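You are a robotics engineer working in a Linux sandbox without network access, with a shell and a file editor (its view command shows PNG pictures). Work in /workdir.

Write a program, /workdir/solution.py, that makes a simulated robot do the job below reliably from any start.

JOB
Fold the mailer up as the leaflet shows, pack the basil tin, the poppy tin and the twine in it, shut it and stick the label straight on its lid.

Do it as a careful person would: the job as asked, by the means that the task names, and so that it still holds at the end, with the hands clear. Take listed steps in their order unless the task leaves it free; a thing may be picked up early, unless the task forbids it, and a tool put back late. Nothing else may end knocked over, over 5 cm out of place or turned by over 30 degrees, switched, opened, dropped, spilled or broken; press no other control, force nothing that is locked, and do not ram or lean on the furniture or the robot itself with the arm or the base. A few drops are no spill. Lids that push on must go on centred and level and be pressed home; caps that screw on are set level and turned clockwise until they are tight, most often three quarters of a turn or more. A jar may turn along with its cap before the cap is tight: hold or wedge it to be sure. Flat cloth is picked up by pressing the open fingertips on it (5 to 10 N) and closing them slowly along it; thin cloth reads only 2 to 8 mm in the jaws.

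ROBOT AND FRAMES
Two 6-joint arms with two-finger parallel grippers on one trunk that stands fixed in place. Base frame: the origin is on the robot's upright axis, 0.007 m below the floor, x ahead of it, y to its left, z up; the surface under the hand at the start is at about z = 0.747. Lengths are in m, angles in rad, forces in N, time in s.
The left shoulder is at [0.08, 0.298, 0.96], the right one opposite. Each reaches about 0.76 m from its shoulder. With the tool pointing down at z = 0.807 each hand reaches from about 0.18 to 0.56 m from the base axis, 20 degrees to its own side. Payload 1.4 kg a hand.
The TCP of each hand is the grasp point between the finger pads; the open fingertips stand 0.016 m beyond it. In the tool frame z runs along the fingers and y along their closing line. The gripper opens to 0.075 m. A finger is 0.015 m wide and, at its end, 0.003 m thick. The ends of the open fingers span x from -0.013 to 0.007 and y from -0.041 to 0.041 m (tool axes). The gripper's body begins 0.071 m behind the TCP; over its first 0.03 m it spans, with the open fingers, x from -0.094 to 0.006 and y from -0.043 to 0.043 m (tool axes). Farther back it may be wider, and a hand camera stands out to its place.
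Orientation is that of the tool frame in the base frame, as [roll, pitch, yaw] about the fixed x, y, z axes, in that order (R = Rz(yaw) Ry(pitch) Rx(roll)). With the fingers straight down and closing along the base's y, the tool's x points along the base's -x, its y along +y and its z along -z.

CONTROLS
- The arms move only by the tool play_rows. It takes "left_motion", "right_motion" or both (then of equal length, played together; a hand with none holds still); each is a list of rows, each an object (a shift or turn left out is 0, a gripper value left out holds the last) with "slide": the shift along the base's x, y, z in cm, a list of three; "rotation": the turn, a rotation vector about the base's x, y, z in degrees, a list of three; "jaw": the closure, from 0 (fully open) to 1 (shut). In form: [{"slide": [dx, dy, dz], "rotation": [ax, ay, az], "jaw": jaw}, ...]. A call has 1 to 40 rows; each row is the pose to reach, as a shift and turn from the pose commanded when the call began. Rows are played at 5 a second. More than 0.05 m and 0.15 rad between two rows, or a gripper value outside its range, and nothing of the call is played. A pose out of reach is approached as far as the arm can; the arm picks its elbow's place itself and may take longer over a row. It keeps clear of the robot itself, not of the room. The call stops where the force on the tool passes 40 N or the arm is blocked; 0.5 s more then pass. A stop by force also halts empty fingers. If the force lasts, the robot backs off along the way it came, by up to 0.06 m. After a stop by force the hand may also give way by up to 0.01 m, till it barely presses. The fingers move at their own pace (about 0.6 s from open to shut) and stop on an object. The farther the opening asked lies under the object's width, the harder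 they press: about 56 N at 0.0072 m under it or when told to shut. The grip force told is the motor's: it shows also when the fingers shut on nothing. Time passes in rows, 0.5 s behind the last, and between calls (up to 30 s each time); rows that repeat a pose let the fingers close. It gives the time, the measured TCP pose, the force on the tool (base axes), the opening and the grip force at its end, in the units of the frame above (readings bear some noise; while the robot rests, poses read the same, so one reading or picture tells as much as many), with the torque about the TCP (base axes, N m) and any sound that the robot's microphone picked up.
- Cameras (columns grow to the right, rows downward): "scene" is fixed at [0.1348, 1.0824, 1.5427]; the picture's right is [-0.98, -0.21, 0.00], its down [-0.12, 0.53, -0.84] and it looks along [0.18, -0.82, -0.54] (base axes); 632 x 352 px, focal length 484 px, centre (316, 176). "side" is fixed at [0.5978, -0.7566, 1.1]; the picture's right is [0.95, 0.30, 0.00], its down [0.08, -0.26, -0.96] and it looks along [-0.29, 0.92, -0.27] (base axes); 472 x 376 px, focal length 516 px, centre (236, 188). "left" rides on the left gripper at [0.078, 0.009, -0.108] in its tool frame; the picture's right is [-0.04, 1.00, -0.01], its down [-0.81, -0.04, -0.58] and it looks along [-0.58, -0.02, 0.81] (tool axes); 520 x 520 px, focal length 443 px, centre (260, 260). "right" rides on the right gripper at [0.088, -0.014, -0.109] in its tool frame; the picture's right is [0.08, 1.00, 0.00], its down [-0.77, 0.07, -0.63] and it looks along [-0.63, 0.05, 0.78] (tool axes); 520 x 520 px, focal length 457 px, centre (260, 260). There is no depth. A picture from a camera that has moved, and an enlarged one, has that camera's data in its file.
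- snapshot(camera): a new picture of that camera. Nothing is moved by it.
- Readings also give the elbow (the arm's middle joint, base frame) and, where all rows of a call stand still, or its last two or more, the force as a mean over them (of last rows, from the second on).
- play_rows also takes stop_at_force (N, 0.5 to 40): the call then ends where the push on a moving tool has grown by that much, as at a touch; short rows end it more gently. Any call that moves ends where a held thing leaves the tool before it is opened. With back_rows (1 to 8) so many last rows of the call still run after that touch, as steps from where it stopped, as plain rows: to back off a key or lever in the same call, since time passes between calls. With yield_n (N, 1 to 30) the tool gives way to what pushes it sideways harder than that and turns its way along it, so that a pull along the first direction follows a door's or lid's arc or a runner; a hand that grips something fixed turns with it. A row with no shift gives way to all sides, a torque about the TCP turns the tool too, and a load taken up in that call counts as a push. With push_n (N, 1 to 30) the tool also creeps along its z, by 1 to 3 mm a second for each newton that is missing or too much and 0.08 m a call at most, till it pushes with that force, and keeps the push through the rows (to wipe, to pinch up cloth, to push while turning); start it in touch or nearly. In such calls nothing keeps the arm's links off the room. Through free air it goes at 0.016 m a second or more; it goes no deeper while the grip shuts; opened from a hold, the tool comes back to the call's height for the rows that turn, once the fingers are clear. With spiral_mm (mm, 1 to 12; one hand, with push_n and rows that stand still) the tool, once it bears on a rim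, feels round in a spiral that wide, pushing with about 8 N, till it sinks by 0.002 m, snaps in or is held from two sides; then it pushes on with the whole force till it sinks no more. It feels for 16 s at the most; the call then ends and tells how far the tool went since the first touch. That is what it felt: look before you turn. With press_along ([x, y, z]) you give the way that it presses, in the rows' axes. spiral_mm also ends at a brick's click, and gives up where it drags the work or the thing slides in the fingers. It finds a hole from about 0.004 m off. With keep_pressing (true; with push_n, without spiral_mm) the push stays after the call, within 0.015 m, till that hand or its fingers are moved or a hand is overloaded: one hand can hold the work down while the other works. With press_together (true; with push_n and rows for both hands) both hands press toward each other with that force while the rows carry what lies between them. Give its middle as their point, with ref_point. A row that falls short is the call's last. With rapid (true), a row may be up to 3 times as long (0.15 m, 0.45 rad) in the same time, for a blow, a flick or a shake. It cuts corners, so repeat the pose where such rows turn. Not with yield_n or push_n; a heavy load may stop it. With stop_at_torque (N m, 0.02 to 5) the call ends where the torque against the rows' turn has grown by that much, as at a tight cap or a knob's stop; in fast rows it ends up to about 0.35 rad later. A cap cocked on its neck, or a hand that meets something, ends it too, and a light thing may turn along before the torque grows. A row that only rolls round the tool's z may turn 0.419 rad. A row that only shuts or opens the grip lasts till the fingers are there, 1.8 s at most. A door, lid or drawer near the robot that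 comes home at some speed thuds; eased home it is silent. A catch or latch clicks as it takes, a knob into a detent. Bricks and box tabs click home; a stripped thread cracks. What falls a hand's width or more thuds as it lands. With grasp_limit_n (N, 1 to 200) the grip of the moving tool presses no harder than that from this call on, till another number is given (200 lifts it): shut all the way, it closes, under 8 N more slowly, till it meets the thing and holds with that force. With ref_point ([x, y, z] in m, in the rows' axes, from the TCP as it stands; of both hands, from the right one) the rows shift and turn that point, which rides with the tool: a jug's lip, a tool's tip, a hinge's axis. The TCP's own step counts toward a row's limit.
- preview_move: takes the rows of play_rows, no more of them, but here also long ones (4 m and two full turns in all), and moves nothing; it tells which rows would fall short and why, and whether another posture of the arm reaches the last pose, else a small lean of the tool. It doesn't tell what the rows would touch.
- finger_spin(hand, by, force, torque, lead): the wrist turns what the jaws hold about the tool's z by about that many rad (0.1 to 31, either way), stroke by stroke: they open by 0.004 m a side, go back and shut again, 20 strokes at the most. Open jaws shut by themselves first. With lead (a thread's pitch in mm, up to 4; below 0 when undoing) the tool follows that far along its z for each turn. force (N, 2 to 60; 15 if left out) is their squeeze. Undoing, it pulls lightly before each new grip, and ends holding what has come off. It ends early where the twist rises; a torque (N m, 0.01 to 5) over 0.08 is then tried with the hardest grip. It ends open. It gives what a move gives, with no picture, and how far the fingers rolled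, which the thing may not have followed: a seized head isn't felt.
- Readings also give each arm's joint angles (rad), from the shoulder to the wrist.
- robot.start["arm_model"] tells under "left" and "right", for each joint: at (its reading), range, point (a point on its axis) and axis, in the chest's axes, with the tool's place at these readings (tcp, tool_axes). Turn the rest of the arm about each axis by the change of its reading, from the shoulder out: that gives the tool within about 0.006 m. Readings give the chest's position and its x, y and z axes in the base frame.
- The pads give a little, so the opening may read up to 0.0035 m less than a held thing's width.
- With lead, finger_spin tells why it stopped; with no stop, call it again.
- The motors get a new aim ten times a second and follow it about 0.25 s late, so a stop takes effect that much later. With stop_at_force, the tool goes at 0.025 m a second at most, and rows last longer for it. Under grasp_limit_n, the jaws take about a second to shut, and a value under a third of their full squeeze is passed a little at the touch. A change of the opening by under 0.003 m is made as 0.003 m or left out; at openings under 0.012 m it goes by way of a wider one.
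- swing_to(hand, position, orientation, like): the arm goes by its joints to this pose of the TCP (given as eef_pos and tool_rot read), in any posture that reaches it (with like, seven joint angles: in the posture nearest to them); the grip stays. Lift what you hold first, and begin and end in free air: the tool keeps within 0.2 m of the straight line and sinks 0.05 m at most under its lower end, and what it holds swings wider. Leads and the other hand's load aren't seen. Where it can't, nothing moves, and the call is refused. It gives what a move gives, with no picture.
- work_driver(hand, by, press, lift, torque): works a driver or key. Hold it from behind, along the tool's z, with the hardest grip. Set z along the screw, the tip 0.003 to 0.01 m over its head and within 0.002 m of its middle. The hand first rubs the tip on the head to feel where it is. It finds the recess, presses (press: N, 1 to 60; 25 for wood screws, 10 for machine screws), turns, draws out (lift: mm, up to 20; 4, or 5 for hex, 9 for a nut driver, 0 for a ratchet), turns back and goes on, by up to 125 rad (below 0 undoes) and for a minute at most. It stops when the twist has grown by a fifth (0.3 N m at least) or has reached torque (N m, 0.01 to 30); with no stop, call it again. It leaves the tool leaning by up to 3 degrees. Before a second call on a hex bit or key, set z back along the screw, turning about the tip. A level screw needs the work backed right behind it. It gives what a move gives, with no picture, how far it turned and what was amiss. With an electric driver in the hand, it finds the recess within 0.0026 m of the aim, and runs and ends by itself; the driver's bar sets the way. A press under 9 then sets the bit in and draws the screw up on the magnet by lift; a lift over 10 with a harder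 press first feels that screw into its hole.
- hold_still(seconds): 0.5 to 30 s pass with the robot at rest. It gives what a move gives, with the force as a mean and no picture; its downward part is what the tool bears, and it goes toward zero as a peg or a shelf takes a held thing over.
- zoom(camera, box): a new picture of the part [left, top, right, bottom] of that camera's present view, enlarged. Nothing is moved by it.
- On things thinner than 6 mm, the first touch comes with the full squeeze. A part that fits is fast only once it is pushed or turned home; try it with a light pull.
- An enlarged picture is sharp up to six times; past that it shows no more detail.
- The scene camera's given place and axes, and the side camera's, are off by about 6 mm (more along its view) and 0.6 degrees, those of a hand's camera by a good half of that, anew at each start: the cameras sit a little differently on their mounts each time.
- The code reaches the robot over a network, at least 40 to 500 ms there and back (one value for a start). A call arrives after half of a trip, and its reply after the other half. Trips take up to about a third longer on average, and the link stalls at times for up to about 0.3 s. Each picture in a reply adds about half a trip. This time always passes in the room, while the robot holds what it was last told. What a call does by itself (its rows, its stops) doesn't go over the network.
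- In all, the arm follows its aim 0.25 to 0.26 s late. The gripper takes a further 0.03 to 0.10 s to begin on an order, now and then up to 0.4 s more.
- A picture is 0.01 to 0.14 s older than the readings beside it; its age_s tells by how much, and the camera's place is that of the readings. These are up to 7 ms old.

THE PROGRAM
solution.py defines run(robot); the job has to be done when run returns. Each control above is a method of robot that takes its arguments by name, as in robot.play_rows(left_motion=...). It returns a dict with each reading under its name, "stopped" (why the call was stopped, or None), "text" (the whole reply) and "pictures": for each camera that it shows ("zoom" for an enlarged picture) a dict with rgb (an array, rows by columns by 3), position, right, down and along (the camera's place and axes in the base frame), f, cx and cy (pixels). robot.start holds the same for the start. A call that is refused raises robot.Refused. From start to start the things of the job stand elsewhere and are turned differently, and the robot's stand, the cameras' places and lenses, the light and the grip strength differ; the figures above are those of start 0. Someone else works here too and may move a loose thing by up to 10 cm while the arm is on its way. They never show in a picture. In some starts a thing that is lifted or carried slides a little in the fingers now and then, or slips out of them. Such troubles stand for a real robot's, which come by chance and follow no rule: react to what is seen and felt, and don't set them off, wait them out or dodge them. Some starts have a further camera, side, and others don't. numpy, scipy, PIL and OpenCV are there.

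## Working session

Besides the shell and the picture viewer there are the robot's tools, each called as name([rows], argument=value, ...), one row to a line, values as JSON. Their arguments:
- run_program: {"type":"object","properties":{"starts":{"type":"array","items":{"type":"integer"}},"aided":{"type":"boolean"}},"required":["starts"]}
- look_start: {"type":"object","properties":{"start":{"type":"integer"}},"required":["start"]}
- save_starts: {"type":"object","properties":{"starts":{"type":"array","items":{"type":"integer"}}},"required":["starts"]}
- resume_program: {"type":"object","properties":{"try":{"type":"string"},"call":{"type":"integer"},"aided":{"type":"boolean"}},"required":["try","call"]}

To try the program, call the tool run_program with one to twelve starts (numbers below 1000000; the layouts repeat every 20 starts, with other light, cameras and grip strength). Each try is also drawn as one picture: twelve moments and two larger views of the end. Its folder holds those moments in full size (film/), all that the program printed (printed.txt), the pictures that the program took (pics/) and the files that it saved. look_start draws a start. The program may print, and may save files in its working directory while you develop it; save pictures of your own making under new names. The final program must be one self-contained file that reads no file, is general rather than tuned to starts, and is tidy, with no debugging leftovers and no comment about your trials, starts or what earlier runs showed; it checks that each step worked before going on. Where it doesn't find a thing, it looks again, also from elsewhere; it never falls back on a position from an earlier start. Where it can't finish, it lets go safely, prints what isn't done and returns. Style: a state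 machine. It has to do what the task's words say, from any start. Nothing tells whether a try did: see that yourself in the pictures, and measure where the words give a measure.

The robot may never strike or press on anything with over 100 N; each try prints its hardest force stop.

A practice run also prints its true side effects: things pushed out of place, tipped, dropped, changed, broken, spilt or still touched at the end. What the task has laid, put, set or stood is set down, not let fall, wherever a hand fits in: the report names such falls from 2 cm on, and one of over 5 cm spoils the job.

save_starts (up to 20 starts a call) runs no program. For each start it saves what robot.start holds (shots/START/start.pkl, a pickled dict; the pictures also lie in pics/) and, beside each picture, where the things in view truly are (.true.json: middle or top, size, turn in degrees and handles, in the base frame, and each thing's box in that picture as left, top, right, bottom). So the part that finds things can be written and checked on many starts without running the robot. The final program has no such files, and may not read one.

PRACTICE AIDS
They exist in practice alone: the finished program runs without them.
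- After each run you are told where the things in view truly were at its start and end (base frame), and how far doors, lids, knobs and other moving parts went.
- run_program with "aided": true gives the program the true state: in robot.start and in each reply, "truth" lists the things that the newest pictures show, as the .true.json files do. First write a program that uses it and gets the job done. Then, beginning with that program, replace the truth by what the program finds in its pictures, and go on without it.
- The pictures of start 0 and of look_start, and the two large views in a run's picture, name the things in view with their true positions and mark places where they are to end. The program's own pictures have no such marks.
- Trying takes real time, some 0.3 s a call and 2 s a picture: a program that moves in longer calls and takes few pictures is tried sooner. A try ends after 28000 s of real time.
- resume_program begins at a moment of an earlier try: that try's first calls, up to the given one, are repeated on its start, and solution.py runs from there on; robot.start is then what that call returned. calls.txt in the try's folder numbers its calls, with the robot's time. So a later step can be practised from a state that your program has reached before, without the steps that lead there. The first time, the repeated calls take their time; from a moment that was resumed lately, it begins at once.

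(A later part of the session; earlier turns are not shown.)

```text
truly, parts that move: mailer right front ear turns from 90 (shut) to 0 (open) degrees: -0 at the start, -17 to 137.8 on the way, 72.7 at the end; mailer left inner wall turns from 90 (shut) to 0 (open) degrees: 0 at the start, 0 to 1.3 on the way, 0 at the end; mailer right wall top turns from 90 (shut) to 0 (open) degrees: 0 at the start, -0.4 to 4 on the way, -0 at the end; mailer right outer wall turns from 90 (shut) to 0 (open) degrees: -0 at the start, -0.1 to 4.9 on the way, 0 at the end; mailer left front ear turns from 90 (shut) to 0 (open) degrees: -0 at the start, -17 to -0 on the way, -5.2 at the end; mailer left wall top turns from 90 (shut) to 0 (open) degrees: 0 at the start, -0.1 to 1.2 on the way, -0.1 at the end; mailer right inner wall turns from 90 (shut) to 0 (open) degrees: 0 at the start, -0.1 to 3.9 on the way, 0 at the end; mailer left outer wall turns from 90 (shut) to 0 (open) degrees: -0 at the start, -0.1 to 0.9 on the way, 0 at the end
Trouble in raising the back wall: a move ended early: stopped in row 33 (left hand): the arm was blocked; the commanded pose is now the measured one
Trouble in folding the left ears in: the left arm can't reach [356. 316. 793.]
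Trouble in folding the left ears in: the left arm can't reach [356. 316. 793.]
Trouble in folding the left ears in: the left arm can't reach [356. 315. 793.]
FIND SQUARE LIFT3 FRONT BACK2 RIGHT_EARS LEFT_EARS4

start 18: the program ran to its end; ended at 1731 s after 835 calls; force stops 2, the hardest at 53 N; side effects: none; picture: runs/074_start18/film.png
truly, at the start (base frame, m): mailer middle [0.336, -0.006, 0.745], turned -105.0 degrees; basil tin middle [0.616, 0.107, 0.752], turned 25.0 degrees; mailer inside top [0.34, -0.007, 0.746], turned -105.0 degrees; poppy tin middle [0.483, 0.222, 0.752], turned 69.0 degrees; twine middle [0.652, 0.163, 0.753], turned -14.0 degrees; label middle [0.52, -0.342, 0.819], turned -91.0 degrees; mailer left front ear middle [0.29, 0.133, 0.745], turned to -0.0 degrees (shut 90.0, open 0.0); mailer left outer wall middle [0.369, 0.12, 0.745], turned to -0.0 degrees (shut 90.0, open 0.0); mailer left wall top middle [0.377, 0.15, 0.745], turned to 0.0 degrees (shut 90.0, open 0.0); mailer left inner wall middle [0.385, 0.179, 0.745], turned to 0.0 degrees (shut 90.0, open 0.0); mailer front wall middle [0.257, 0.014, 0.745], turned to -0.0 degrees (shut 90.0, open 0.0); mailer right front ear middle [0.227, -0.105, 0.745], turned to -0.0 degrees (shut 90.0, open 0.0); mailer left back ear middle [0.445, 0.093, 0.745], turned to 0.0 degrees (shut 90.0, open 0.0); mailer right outer wall middle [0.302, -0.133, 0.745], turned to -0.0 degrees (shut 90.0, open 0.0); mailer right wall top middle [0.295, -0.163, 0.745], turned to 0.0 degrees (shut 90.0, open 0.0); mailer right inner wall middle [0.287, -0.192, 0.745], turned to 0.0 degrees (shut 90.0, open 0.0)
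truly, at the end (base frame, m): mailer middle [0.435, -0.02, 0.745], turned -89.0 degrees; basil tin middle [0.444, -0.068, 0.755], turned 25.0 degrees; mailer inside top [0.439, -0.02, 0.746], turned -89.0 degrees; poppy tin middle [0.441, 0.026, 0.755], turned 57.0 degrees; twine middle [0.413, -0.021, 0.756], turned -44.0 degrees; label middle [0.506, -0.353, 0.818], turned -80.0 degrees; mailer left wall top middle [0.434, 0.08, 0.801], turned to 78.2 degrees (shut 90.0, open 0.0); mailer left front ear middle [0.403, 0.079, 0.771], turned to 89.5 degrees (shut 90.0, open 0.0); mailer left outer wall middle [0.434, 0.083, 0.773], turned to 89.6 degrees (shut 90.0, open 0.0); mailer left inner wall middle [0.434, 0.076, 0.774], turned to 100.9 degrees (shut 90.0, open 0.0)
truly, parts that move: mailer left front ear turns from 90 (shut) to 0 (open) degrees: -0 at the start, -71.8 to 149.6 on the way, 89.5 at the end; mailer left outer wall turns from 90 (shut) to 0 (open) degrees: -0 at the start, -1.8 to 93.4 on the way, 89.6 at the end; mailer left wall top turns from 90 (shut) to 0 (open) degrees: 0 at the start, -0.1 to 79.4 on the way, 78.2 at the end; mailer left inner wall turns from 90 (shut) to 0 (open) degrees: 0 at the start, 0 to 109.8 on the way, 100.9 at the end; mailer front wall turns from 90 (shut) to 0 (open) degrees: -0 at the start, -0 to 159.5 on the way, 89.2 at the end; mailer right front ear turns from 90 (shut) to 0 (open) degrees: -0 at the start, -71.8 to 145 on the way, 89.5 at the end; mailer left back ear turns from 90 (shut) to 0 (open) degrees: 0 at the start, -5 to 156 on the way, 89.5 at the end; mailer right outer wall turns from 90 (shut) to 0 (open) degrees: -0 at the start, -0.4 to 90.4 on the way, 89.5 at the end
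Trouble in closing the left side: a move ended early: stopped in row 2 (left hand): the force on the tool passed its limit at 44 N (the readings are from after the stop); the commanded pose is now the measured one
Trouble in closing the right side: a move ended early: stopped in row 2 (right hand): the force on the tool passed its limit at 53 N (the readings are from after the stop); the commanded pose is now the measured one
Trouble in sticking the label on: the label is not in the fingers
Trouble in sticking the label on: the label is not in the fingers
Trouble in sticking the label on: the label is not in the fingers
Not done: sticking the label on; pressing the label down
label at [  66.8 -333.5   73. ] 9.3
FIND CLEAR3 SQUARE LIFT2 FRONT2 BACK RIGHT_EARS LEFT_EARS LEFT_SIDE2 RIGHT_SIDE2 BASIL POPPY TWINE WING FLAP SHUT LABEL3
```

```bash
cd /workdir && ls && wc -l src/* exp/dev.py && ls runs | tail -30
```

```text
__pycache__
dryall
exp
last
mk
old
pics
runs
shots
solution.py
src
start0
tools
v
   152 src/a_kin.py
    98 src/b_model.py
   178 src/c_vision.py
   155 src/cc_shape.py
   115 src/cd_things.py
   301 src/d_arm.py
   153 src/e_site.py
   140 src/f_job.py
   469 src/g_fold.py
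   217 src/h_pack.py
   142 src/i_main.py
   121 exp/dev.py
  2241 total
062_start11
063_start11
064_start11
065_start11
067_start0
067_start11
068_start11
069_start11
070_start11
071_start11
071_start4
071_start5
072_start11
072_start19
072_start2
072_start4
073_start19
073_start2
074_start0
074_start1
074_start12
074_start16
074_start18
074_start19
074_start2
074_start3
074_start6
074_start7
074_start8
074_start9
```

```bash
cd /workdir && cat src/g_fold.py
```

```text
# ----------------------------------------------------------------- folding

# Torque (N mm) at which each kind of crease yields.
CREASE = {"front": 215, "back": 215, "lid": 195, "flap": 185, "ear": 22, "outer": 110, "top": 105, "inner": 105, "wing": 95}
SIDEWAYS = lean(0, 35, Y)
HANDHOLDS = ("left inner", vec(0, 188, 0)), ("left outer", vec(0, 140, 0)), ("lid", vec(160, 60, 0))
EAR_IN = 68
LATCHED = {"front ear": 89.5, "back ear": 89.5, "outer": 89.5, "top": 81.5, "inner": 97.7}
ROCKING_DRIFT = vec(5, -2, 0)
WING_FORK = {"left": lean(0, 62, -Y), "right": lean(0, 55, Y)}


def sprung(degrees):
    """The angle to which a crease springs back."""
    return 0.58 * max(0, degrees - 12)


def at_angle(value, degrees):
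    return value(degrees) if callable(value) else value


def ramp(angles, values):
    return lambda degrees: np.interp(degrees, angles, values)


def turning(*keys):
    """Attitude that goes through keys of (fold angle, lean ahead, lean inward, camera bearing)."""
    angles, *columns = zip(*keys)

    def attitude(degrees):
        ahead, inward, side = (np.interp(degrees, angles, column) for column in columns)
        return lean(ahead, inward, bearing(side))

    return attitude


class Folding(Seeing):
    def seen_from(self, arm):
        """The folds as they are for this arm's site, in which its own side is the left one."""
        swap = {"left": arm.side, "right": self.other(arm).side}
        return {name: self.folds[" ".join(swap.get(word, word) for word in name.split())] for name in PANELS}

    def spot(self, arm, panel, point, **folds):
        return apply(panel_poses({**self.seen_from(arm), **folds})[panel], point)

    def work(self, arm, path, speed=30, **options):
        """Moves one hand while the other, if it holds the mailer down, pushes back as hard."""
        holder, paths, push = self.other(arm), {arm: path}, arm.push
        if holder.push[2] < -5:
            paths[holder] = []
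            for waypoint in path:
                push = next((part for part in waypoint if np.ndim(part) == 1), push)
                paths[holder].append(vec(*(-0.7 * push[:2]), holder.push[2]))
        self.move(paths, speed, **options)

    def hold(self, arm, gap, press, *options):
        """Presses the mailer down, by the first pair of point and attitude that there is room for."""
        site, room = self.site(arm), self.gauge(arm, "card")
        point, attitude = max(options, key=lambda option: min(12, self.ease(arm, [site(*option, gap)], room)))
        self.travel(arm, site(self.spot(arm, "floor", point) + 20 * Z, attitude, gap))
        self.move({arm: [site(point + 3 * Z, attitude, gap), -press * Z]}, 50)
        self.folds["floor"] = self.measured["floor"] = 0
        out = ''
        for _ in range(2 if gap else 0):
            out += ' %s' % np.degrees(rot_log((arm.tip @ inv(arm.goal))[:3, :3]))
            self.move({arm: [(arm.tip, -press * Z)]})
        self.trace('hold' + out + ' force %s' % arm.force, gap)

    def hold_side(self, arm, press):
        if not arm.push.any():
            self.hold(arm, OPEN, press, *(((0, y, 0), lean(0, inward, Y)) for y, inward in ((188, 40), (188, 28), (180, 18), (170, 12))))

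    def release(self, arm, lift=25):
        if arm.push.any():
            self.move({arm: [0 * Z, arm.goal @ pose(lift * Z / arm.goal[2, 2])]}, 100)

    def sweep(self, arm, crease, point, angles, attitude, gap=0, finger=None, along=0, panel=None, most=5, offset=0 * Z,
              overlap=0):
        """Carries a fingertip round a crease, pushing as hard as the crease needs, and harder where it falls short."""
        site, folds, name = self.site(arm, offset), self.seen_from(arm), crease.replace("left", arm.side)
        _, pivot, axis, _ = PANELS[crease]
        rest, extra = sprung(folds[crease]) if arm.push.any() else folds[crease], 0.0
        out = ''
        for first, last in zip(angles, angles[1:]):
            path, self.planned = [], []
            for degrees in np.linspace(first, last, 2 + int(abs(last - first) / 12))[1:]:
                poses = panel_poses({**folds, crease: degrees})
                tip = apply(poses[panel or crease], at_angle(point, degrees))
                turn = poses[crease][:3, :3] @ axis
                way = np.cross(turn, tip - apply(poses[crease], pivot))
                load = np.interp(degrees, (rest, max(rest, 0) / 0.58 + 12), (0, 1))
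                if crease in ("front", "back"):
                    load *= np.interp(degrees, (131, 140), (1, 1.5))
                push = CREASE[crease.split()[-1]] * load / np.linalg.norm(way) + extra * min(1, 3 * load) * (last > first)
                force = push * unit(way) + at_angle(along, degrees) * np.cross(turn, unit(way)) * (last > first)
                if overlap:
                    tip = tip - unit(way) * bulge(at_angle(attitude, degrees), unit(way), overlap)
                path.append(site(tip, at_angle(attitude, degrees), at_angle(gap, degrees), finger) + site.force(*force))
                self.planned.append({**self.folds, name: max(rest, degrees)})
            self.work(arm, path)
            self.folds[name], rest = max(rest, last), max(rest, sprung(last))
            way = site.force(*unit(way))[0]
            short = arm.short() @ way
            extra = np.clip(extra + short / (way @ arm.give() @ way), -1, most)
            out += ' %d:%.1f/%.0f' % (last, push, short)
            self.glance('%s %d' % (name, last))
        self.trace(name + out)

    def drag(self, goal):
        """Slides the mailer over the table under the open fingertips of both hands."""
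        places = {}
        for arm in self.right, self.left:
            room, still, options = self.gauge(arm, "card"), self.gauge(arm, "card", "arm"), []
            for (panel, point), attitude in product(HANDHOLDS, (SIDEWAYS, lean(0, 8, Y), lean(18, 8, Y), lean(5, 20, -X))):
                if abs(self.spot(arm, panel, point)[2]) < 12:
                    start, end = (Site(mailer, arm)(point, attitude, 60) for mailer in (self.mailer, goal))
                    options.append((min(15, self.ease(arm, [start], room), self.ease(arm, [end], still)), point, attitude))
            _, point, attitude = max(options, key=lambda option: option[0])
            places[arm] = Site(np.eye(4), arm)(point + 2 * Z, attitude)[0]
            self.travel(arm, (self.mailer @ pose(20 * Z) @ places[arm], 60))
        self.move({arm: [self.mailer @ place, -3.5 * Z] for arm, place in places.items()}, 40)
        pulls = {arm: 4 * unit(((goal - self.mailer) @ place)[:3, 3] + 1e-6) for arm, place in places.items()}
        self.planned = None
        self.mailer = goal
        self.move({arm: [(pose(pulls[arm]) @ goal @ place, pulls[arm] - 3.5 * Z), (goal @ place, -3.5 * Z)]
                   for arm, place in places.items()}, 40)
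        self.trace('dragged %s' % [arm.short().round() for arm in self.arms])
        self.move({arm: [0 * Z, goal @ pose(25 * Z) @ place] for arm, place in places.items()}, 100)

    def bring(self, station):
        for _ in range(4):
            if self.lies_at(station, 12):
                return
            self.drag(station)
            self.survey()

    def pry(self, arm, crease, edge, attitude, gap, push, angles):
        """Lifts a flat panel off the table by pushing the outer finger against its cut edge."""
        out = np.cross(Z, PANELS[crease][2])
        site = self.site(arm)
        self.travel(arm, site(edge + 6 * out + 20 * Z, attitude(0), gap, out))
        self.move({arm: [site(edge + 5 * out, attitude(0), gap, out), -2 * Z]}, 30)
        offset = -arm.short() * Z
        site = self.site(arm, offset)
        self.work(arm, [site(edge, attitude(0), gap, out) + site.force(*(-push * out - 2 * Z)), site.force(*(-push * out))])
        across = site.force(*out)[0]
        self.trace('pry z %.1f edge %.1f' % (offset[2], across @ arm.short()))
        self.sweep(arm, crease, edge, angles, attitude, gap, out, push, None, 1, offset - across * (across @ arm.short()))
        self.work(arm, [(0 * Z,), self.site(arm)(edge + 9 * out + 28 * Z, attitude(0), gap, out)], 60)

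    def lift_back(self, attempt):
        """Starts the back wall's fold: a finger slides under the lid by way of its left wing."""
        def fork(degrees):
            return lean(0, 66, rot(Y, -np.clip(degrees - 5, 0, 85)) @ -X)

        arm, holder, lower, gap = self.left, self.right, X - Z, ramp((0, 60), (70, 30))
        if self.folds["left wing"] < 9:
            self.hold(holder, OPEN, 14, ((130, 50, 0), lean(0, 30, Y)), ((105, 50, 0), lean(5, 28, Y)),
                      ((125, 72, 0), lean(10, 12, Y)), ((90, 50, 0), lean(8, 25, Y)))
            self.pry(arm, "left wing", vec(168, 139.3, 0), lambda a: lean(14, 12 - 0.5 * a, -X), 30,
                     (6, 7.5, 5)[attempt % 3], (0, 15, 28, 42))
            self.folds["left wing"] = 15
            self.release(holder)
            return
        self.hold(holder, 40, 20, ((-5, 25, 0), lean(0, 30, Y)))
        site = self.site(arm)
        self.travel(arm, site((155, 160, 30), fork(0), 70, lower))
        self.move({arm: [site((155, 160, 12), fork(0), 70, lower), site((155, 150, 0), fork(0), 70, lower), -1.5 * Z]}, 30)
        self.work(arm, [site((155, 72, 0), fork(0), 70, lower) + site.force(0, -3, -1.5)], 40)
        self.trace('under %s' % arm.short().round())
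        self.sweep(arm, "back", (155, 72, -11), (8, 25, 50, 78, 35), fork, gap, lower, most=2)
        self.work(arm, [site(swung("back", 35, (155, 165, -11)), fork(35), gap(35), lower) + (0 * Z,)], 100)
        self.release(holder)

    def raise_front(self, attempt):
        """Pushing the lifted lid down rocks the front up, so that a fingertip gets under its edge."""
        def point(degrees):
            slant, depth = np.radians(min(90, degrees + 23)), np.interp(degrees, (32, 67), (17, 12))
            return -108.7 + depth * np.sin(slant), 32, -3 - depth * np.cos(slant)

        arm, holder, rest, attitude = self.right, self.left, self.folds["front"], lean(32, 8, Y)
        floor, aslant = vec(18, 45, 0), lean(8, 38, -X)
        if rest >= 32:
            self.hold(holder, 0, 6, (floor, aslant))
        self.release(arm)
        if rest < 32:
            self.bring(self.stations["left"])
            rock = [self.site(holder)(swung("back", self.folds["back"] + turn, (170, 40, 5)), lean(25, 25, -X))
                    for turn in (10, 0, -9, -18)]
            self.travel(holder, rock[0])
        site, first = self.site(arm), max(32, rest - 5)
        start = swung("front", first, point(first))
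        self.travel(arm, site(start + vec(-20, 0, 20), lean(27, 8, Y)))
        self.move({arm: [site(start - 20 * X, lean(27, 8, Y))]})
        if rest < 32:
            self.move({holder: rock})
            self.mailer = self.mailer @ pose(ROCKING_DRIFT)
            site = self.site(arm)
        self.move({arm: [site(start, attitude)]}, 40)
        self.settle(arm, tolerance=2)
        self.glance('under')
        if rest < 32:
            self.travel(holder, self.site(holder)(floor + 60 * Z, aslant))
            self.move({holder: [self.site(holder)(floor + 3 * Z, aslant)]})
        self.move({holder: [vec(-3, 0, -23)], arm: [site.force(*rot(Y, first) @ (4, 0, 3 * (rest < 25)))]}, 40)
        self.folds["front"] = first
        self.measure([self.look(arm), self.look(holder)])
        site, self.folds["front"] = self.site(arm), max(20, rest / 0.58 + 12)
        angles = [first] + [a for a in (50, 75, 100, 125, 140, 151, 158, 159) if a > first + 10] + [70]
        self.sweep(arm, "front", point, angles, attitude, along=ramp((30, 65, 130, 160), (4.5, 1.5, 1.5, 0)), most=9)
        self.work(arm, [site((-85, 32, 70), attitude) + (0 * Z,)], 100)
        self.folds.update({"left front ear": -35, "right front ear": -35})
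        self.hold_side(arm, 25)
        self.release(holder)

    def raise_back(self, attempt):
        arm, holder, hook, rest = self.left, self.right, lean(0, 62, -X), self.folds["back"]
        if not self.lies_at(self.stations["left"], 30):
            self.release(holder)
            self.bring(self.stations["left"])
        self.hold_side(holder, 25)
        site = self.site(arm)
        self.travel(arm, site(swung("back", rest - 6, (168, 170, -10)), hook))
        self.move({arm: [site(swung("back", rest - 6, (168, 72, -10)), hook)]}, 100)
        angles = [rest - 4] + [a for a in (60, 90, 115, 132, 142, 143) if a > rest + 10] + [75]
        self.sweep(arm, "back", (168, 72, -8), angles, hook, along=ramp((30, 60, 130, 160), (0, 1, 1, 0)), most=2.5)
        self.work(arm, [site(swung("back", 72, (168, 170, -8)), hook) + (0 * Z,)], 80)
        self.release(holder)

    def fold_ears(self, arm):
        self.bring(self.stations[arm.side])
        holder, site, folds = self.other(arm), self.site(arm), self.seen_from(arm)
        self.hold(holder, 24, 16, ((-2, 48, 0), lean(0, 32, Y)))
        for ear, start, above, point, attitude in (
                ("left back ear", (80, 138, -30), (0, 50, 35), (76, 136, -1.5),
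                 turning((-15, 35, 42, 10), (45, 42, 45, 25), (90, 35, 32, 70), (155, 30, 22, 80))),
                ("left front ear", (-80, 140, -20), (10, 35, 35), (-76, 139, -1.5),
                 turning((-15, 0, 40, 115), (60, 0, 42, 100), (155, 5, 32, 85)))):
            if folds[ear] < EAR_IN:
                first, start = folds[ear] - 10, self.spot(arm, ear, start)
                self.travel(arm, site(start + above, attitude(first - 5)))
                self.move({arm: [site(start, attitude(first - 5))]}, 100)
                angles = [first] + [a for a in (60, 110, 150, 151) if a > first + 25] + [70]
                self.sweep(arm, ear, point, angles, attitude, overlap=20, most=2)
                self.work(arm, [site((np.sign(point[0]) * 20, 170, 60), attitude(80)) + (0 * Z,)], 120)
        self.release(holder)

    def lid_grip(self, arm, degrees, lift=0):
        turn = rot(Y, 90 - degrees)
        return self.site(arm)(swung("back", degrees, (203, 48, 0)) + lift * Z, [turn @ way for way in lean(0, 32, Y)])

    def take_lid(self, arm):
        """Stands the lid upright and takes it by its top, so as to hold the mailer by it."""
        site, attitude, holder = self.site(arm), lean(0, 32, Y), self.other(arm)
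        if self.folds[holder.side + " outer"] < 10:
            self.hold_side(holder, 14)
        start = self.spot(arm, "flap", (245, 55, -20))
        self.travel(arm, site(start + 45 * Z, attitude, 50, X))
        self.move({arm: [site(start, attitude, 50, X)]}, 100)
        if self.folds["back"] < 85:
            self.sweep(arm, "back", (245, 55, -1.5), (self.folds["back"], 90), attitude, ramp((70, 90), (50, 16)), X,
                       panel="flap", most=1)
        self.work(arm, [(0 * Z,), site((54, 48, 149), attitude, arm.gap_aim)], 60)
        self.move({arm: [0.0] * 4 + [-4 * Z]}, grasp_limit_n=40)
        self.folds.update(back=90, lid=0)
        self.trace('lid gap %.1f' % arm.gap)
        self.release(holder)

    def slide(self, arm, station):
        """Takes the mailer to a station by its lid, and looks where it has got to."""
        if not self.lies_at(station, 10):
            self.travel(self.other(arm), self.rest(self.other(arm)))
            self.move({arm: [0 * Z, station @ inv(self.mailer) @ arm.goal, -4 * Z]}, 50)
            self.mailer = station
        self.survey()

    def lies_at(self, station, reach):
        distance, angle = apart(self.mailer, station)
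        return distance < reach and np.degrees(angle) < reach / 3

    def leave_lid(self, arm):
        self.move({arm: [self.lid_grip(arm, 86), 0 * Z, 50.0, self.lid_grip(arm, 86, 90) + (50.0,)]}, 120)
        self.folds["back"] = 85

    def stand_side(self, arm):
        """Gets a finger under a flat side while the other hand lifts the mailer, and folds the side up and over."""
        site, holder = self.site(arm), self.other(arm)
        attitude = turning((10, 20, 48, 0), (60, 30, 42, 0), (90, 34, 30, 0))
        leaning, upright = (78, 91) if self.folds[holder.side + " outer"] < 45 else (87, 88)
        self.travel(arm, site((0, 250, 30), attitude(0)))
        self.move({arm: [site((0, 240, 4), attitude(0)), site((0, 192, 4), attitude(0))],
                   holder: [self.lid_grip(holder, 88, 72) + (0 * Z,), 0.0]}, 60)
        self.glance('lifted')
        self.move({arm: [site((0, 192, 22), attitude(0)) + site.force(0, 0, 1), 0.0, 0.0],
                   holder: [self.lid_grip(holder, 88), -6 * Z, self.lid_grip(holder, leaning)]}, 50)
        self.folds["back"] = leaning
        self.sweep(arm, "left outer", (0, 192, -1.5), (14, 40, 65, 92), attitude, ramp((35, 85), (0, 48)), -Y, 0, "left inner", 2)
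        self.folds[arm.side + " outer"] = 90
        for angles in (0, 60), (60, 90):
            self.sweep(arm, "left top", lambda a: (-2, 196 + a / 22, -1.5), angles, turning((0, 34, 30, 0), (80, 34, 6, 0)), 48,
                       -Y, panel="left inner", most=2)
            self.move({holder: [self.lid_grip(holder, upright)]}, 40)

    def catch_side(self, arm):
        """Stands a side that has sprung open upright again, with the outer finger."""
        site, holder, rest = self.site(arm), self.other(arm), self.folds[arm.side + " outer"]
        attitude, point = turning((50, 30, 48, 0), (90, 34, 32, 0)), vec(0, 146, -1.5)
        start = swung("left outer", rest - 14, point)
        self.move({holder: [self.lid_grip(holder, 89) + (-6 * Z,)]}, 40)
        self.travel(arm, site(start + vec(0, 35, 35), attitude(0), OPEN, Y))
        self.move({arm: [site(start, attitude(0), OPEN, Y)]})
        self.sweep(arm, "left outer", point, (rest - 10, 80, 92), attitude, ramp((60, 92), (OPEN, 55)), Y, most=2)
        self.work(arm, [site((0, 105, 45), lean(34, 16, -X), 46, Y) + site.force(0, -1, -1)])
        self.folds.update({arm.side + " outer": 90, arm.side + " top": 90, arm.side + " inner": 25})

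    def tuck_side(self, arm):
        """Swings the inner wall down, pinches it to the outer one and draws it down so that its tabs catch."""
        site, attitude = self.site(arm), turning((0, 34, 6, 0), (40, 34, 0, 0))
        self.folds["back"] = 89
        self.sweep(arm, "left inner", lambda a: (-2, 200 + a / 25, -1.5), (0, 35, 70), attitude,
                   lambda a: 12 + 36 * np.cos(np.radians(a)), -Y, -1, most=2)
        self.heard = ""
        self.pinch_side(arm, 8.5)
        self.folds.update({arm.side + " top": 80, arm.side + " inner": 99})

    def pinch_side(self, arm, gap):
        """Pinches the inner wall to the outer one, which brings its tabs over their slots, and draws it down."""
        site, attitude = self.site(arm), lean(34, 0, -X)
        self.move({arm: [site((0, 100, 15), attitude, gap) + (-2 * Z,), gap, gap]}, 30, grasp_limit_n=200)
        self.glance('pinched %.1f %s' % (arm.gap, arm.short().round()))
        self.move({arm: [(arm.tip, -6 * Z), -13 * Z, gap, gap]}, 30)
        self.trace('drawn %.1f %s' % (arm.gap, arm.short().round()))
        self.work(arm, [(30.0,), (0 * Z,), site((-20, 100, 85), attitude, 30)], 80)

    def closed(self, side):
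        outer, top, inner = (self.folds[f"{side} {part}"] for part in ("outer", "top", "inner"))
        return outer > 80 and outer + top + inner > 250

    def clicked(self):
        return self.heard.count("click") >= 2

    def latch_side(self, arm):
        """Presses on the top of a side, pinching it anew between times, until both its tabs are heard to click."""
        upright = lean(10, 15, Y)
        for gap, y, press in (None, 96, 20), (7, 96, 24), (9, 93, 26), (5, 99, 28):
            if self.clicked():
                break
            if gap:
                self.travel(arm, self.site(arm)((-10, 98, 80), lean(34, 0, -X), 32))
                self.move({arm: [self.site(arm)((0, 98, 16), lean(34, 0, -X), 32)]})
                self.settle(arm)
                self.pinch_side(arm, gap)
                self.folds.update({arm.side + " outer": 90, arm.side + " top": 80, arm.side + " inner": 99})
            self.survey()
            if not self.closed(arm.side):
                return
            site = self.site(arm)
            self.travel(arm, site((0, y, 70), upright, 40))
            self.settle(arm)
            self.move({arm: [site((0, y, 60), upright, 40), -press * Z, 40.0, 40.0, 0 * Z, site((0, y, 72), upright, 40)]}, 60)
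        if self.clicked():
            latched = {"front": 88.3, **{f"{arm.side} {part}": degrees for part, degrees in LATCHED.items()}}
            for known in self.folds, self.measured, self.fixed:
                known.update(latched)

    def close_side(self, arm):
        holder = self.other(arm)
        self.take_lid(holder)
        self.slide(holder, self.stations[arm.side])
        if not self.closed(arm.side):
            (self.stand_side if self.folds[arm.side + " outer"] < 25 else self.catch_side)(arm)
            self.tuck_side(arm)
        self.latch_side(arm)
        if arm is self.right and self.clicked():
            self.slide(holder, self.stations["left"])
        self.leave_lid(holder)

    def fold_wing(self, arm):
        site, attitude, rest = self.site(arm), WING_FORK[arm.side], self.folds[arm.side + " wing"]
        start = self.spot(arm, "left wing", (164, 127, -16))
        self.travel(arm, site(start + vec(0, 45, 20), attitude))
        self.move({arm: [site(start, attitude)]}, 100)
        self.sweep(arm, "left wing", (164, 126, -3), [rest - 10] + [a for a in (45, 90) if a > rest + 15] + [135], attitude,
                   lambda a: max(0, 38 * np.sin(np.radians(a)) + a / 11), -X, most=2)
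        self.work(arm, [site((50, 62, 110), attitude, 11) + (0 * Z,), (11.0,)])
        self.folds[arm.side + " wing"] = 165
        self.trace('pinched %.1f' % arm.gap)

    def leave_wing(self, arm):
        site, attitude = self.site(arm), WING_FORK[arm.side]
        self.folds[arm.side + " wing"] = 92
        self.move({arm: [site((40, 72, 110), attitude, 44) + (0 * Z,), site((38, 105, 112), attitude, 50)]}, 40)
        self.move({arm: [site((30, 170, 140), attitude, 50)]}, 120)

    def fold_flap(self, arm):
        site = self.site(arm)

        def attitude(degrees):
            return [rot(Y, np.interp(degrees, (0, 100), (-5, 22))) @ way for way in lean(0, 40, Y)]

        start = self.spot(arm, "flap", (252, 25, -16))
        self.move({arm: [site(start + 35 * Z, attitude(0)), site(start, attitude(0))]}, 100)
        self.sweep(arm, "flap", (251, 25, -3), (-15, 18, 32, 48, 65, 85, 105), attitude, ramp((0, 60, 105), (0, 45, 52)), -X,
                   along=ramp((40, 90), (-1, 1)), most=4, offset=site.force(-7, 0, 0)[0])

    def straddle(self, arm, lid, flap, wider=0):
        """Waypoint with one fingertip on the flap and the other on the lid."""
        turn = rot(Y, 22 - lid)
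        front = self.spot(arm, "flap", (248, 25, -3), lid=lid, flap=flap)
        gap = (self.spot(arm, "lid", (213, 25, -3), lid=lid) - front) @ rot(Y, -lid) @ X / np.cos(np.radians(22))
        attitude = [rot(Y, np.interp(lid, (0, 63, 70, 78), (22, -41, -43, -8))) @ way for way in lean(0, 40, Y)]
        return self.site(arm)(front + gap * turn @ X, attitude, gap + wider, X)

    def shut_lid(self, attempt):
        """Pinches the flap toward the lid and lowers both, while the other hand sees whether the flap will go inside."""
        arm, watcher, deeper = self.right, self.left, 0

        def step(lid, flap=118):
            along = (np.interp(lid, (20, 62), (5, 3)) + deeper) * np.interp(flap, (rest, 112), (0, 1))
            across = (CREASE["lid"] * np.interp(lid, (first, first / 0.58 + 12), (0, 1)) - 22 * along) / 80
            return self.straddle(arm, lid, flap) + self.site(arm).force(*rot(Y, -lid) @ (-across, 0, -along))

        first, rest = max(0, self.folds["lid"]), min(80, self.folds["flap"])
        self.travel(watcher, self.site(watcher)((-30, 200, 150), lean(14, 25, Y), OPEN))
        tip, gap = self.straddle(arm, first, rest - 8, 10)
        self.travel(arm, (pose(self.site(arm).force(*rot(Y, -first) @ (0, 0, 32))[0]) @ tip, gap))
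        self.move({arm: [tip]})
        self.move({arm: [step(first, flap) for flap in (rest + 5, 90, 102)] + [step(first + 4, 110), step(first + 8, 116)]}, 30)
        for lid in [a for a in (25, 45) if a > first + 15] + [58]:
            self.move({arm: [step(lid - 7), step(lid)]}, 30)
            self.folds.update(lid=lid, flap=118)
            self.measure([self.look(watcher)])
            self.glance('lid %d %s' % (lid, arm.short().round()))
            if self.folds["back"] + self.folds["lid"] < lid + 70 or self.folds["flap"] < 85:
                raise Trouble("the lid slipped out of the fingers")
            deeper += np.clip((118 - self.folds["flap"]) / 5, 0, 2.5)
        self.move({arm: [step(60), step(64), step(70)]}, 30)
        for lid, press, wider in (73, 3.5, 0), (78, 4.5, 0), (86, 6, 20), (90, 12, 20):
            self.move({arm: [self.straddle(arm, lid, 118, wider) + (-press * Z,)] * 2}, 50)
            self.glance('lid %d %s' % (lid, arm.short().round()))
        self.folds.update(lid=91, flap=89)
        self.release(arm, 40)

    def bend_right_wing(self, attempt):
        self.take_lid(self.left)
        self.slide(self.left, self.stations["left"])
        self.fold_wing(self.right)
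        self.leave_wing(self.right)
        self.leave_lid(self.left)

    def bend_flap(self, attempt):
        left, right = self.arms
        self.take_lid(right)
        self.slide(right, self.stations["left"])
        self.fold_wing(left)
        self.move({left: [self.site(left)((51, 62, 110), WING_FORK["left"], 0), 0.0, 0.0, -6 * Z]}, grasp_limit_n=40)
        self.folds["left wing"] = 172
        self.move({right: [0 * Z, 30.0, self.lid_grip(right, 89, 85) + (30.0,)]}, 100)
        self.measure([self.look(right)])
        self.trace('wing gap %.1f' % left.gap)
        if not 3.5 < left.gap < 12:
            raise Trouble("the fingers missed the left wing")
        self.fold_flap(right)
        tip, gap = self.straddle(right, 0, 50, 10)
        self.move({right: [self.straddle(right, 0, 85, 4) + (-1 * Z,), (tip, gap, 0 * Z), pose(35 * Z) @ tip]})
        self.folds["flap"] = 62
        self.leave_wing(left)
```

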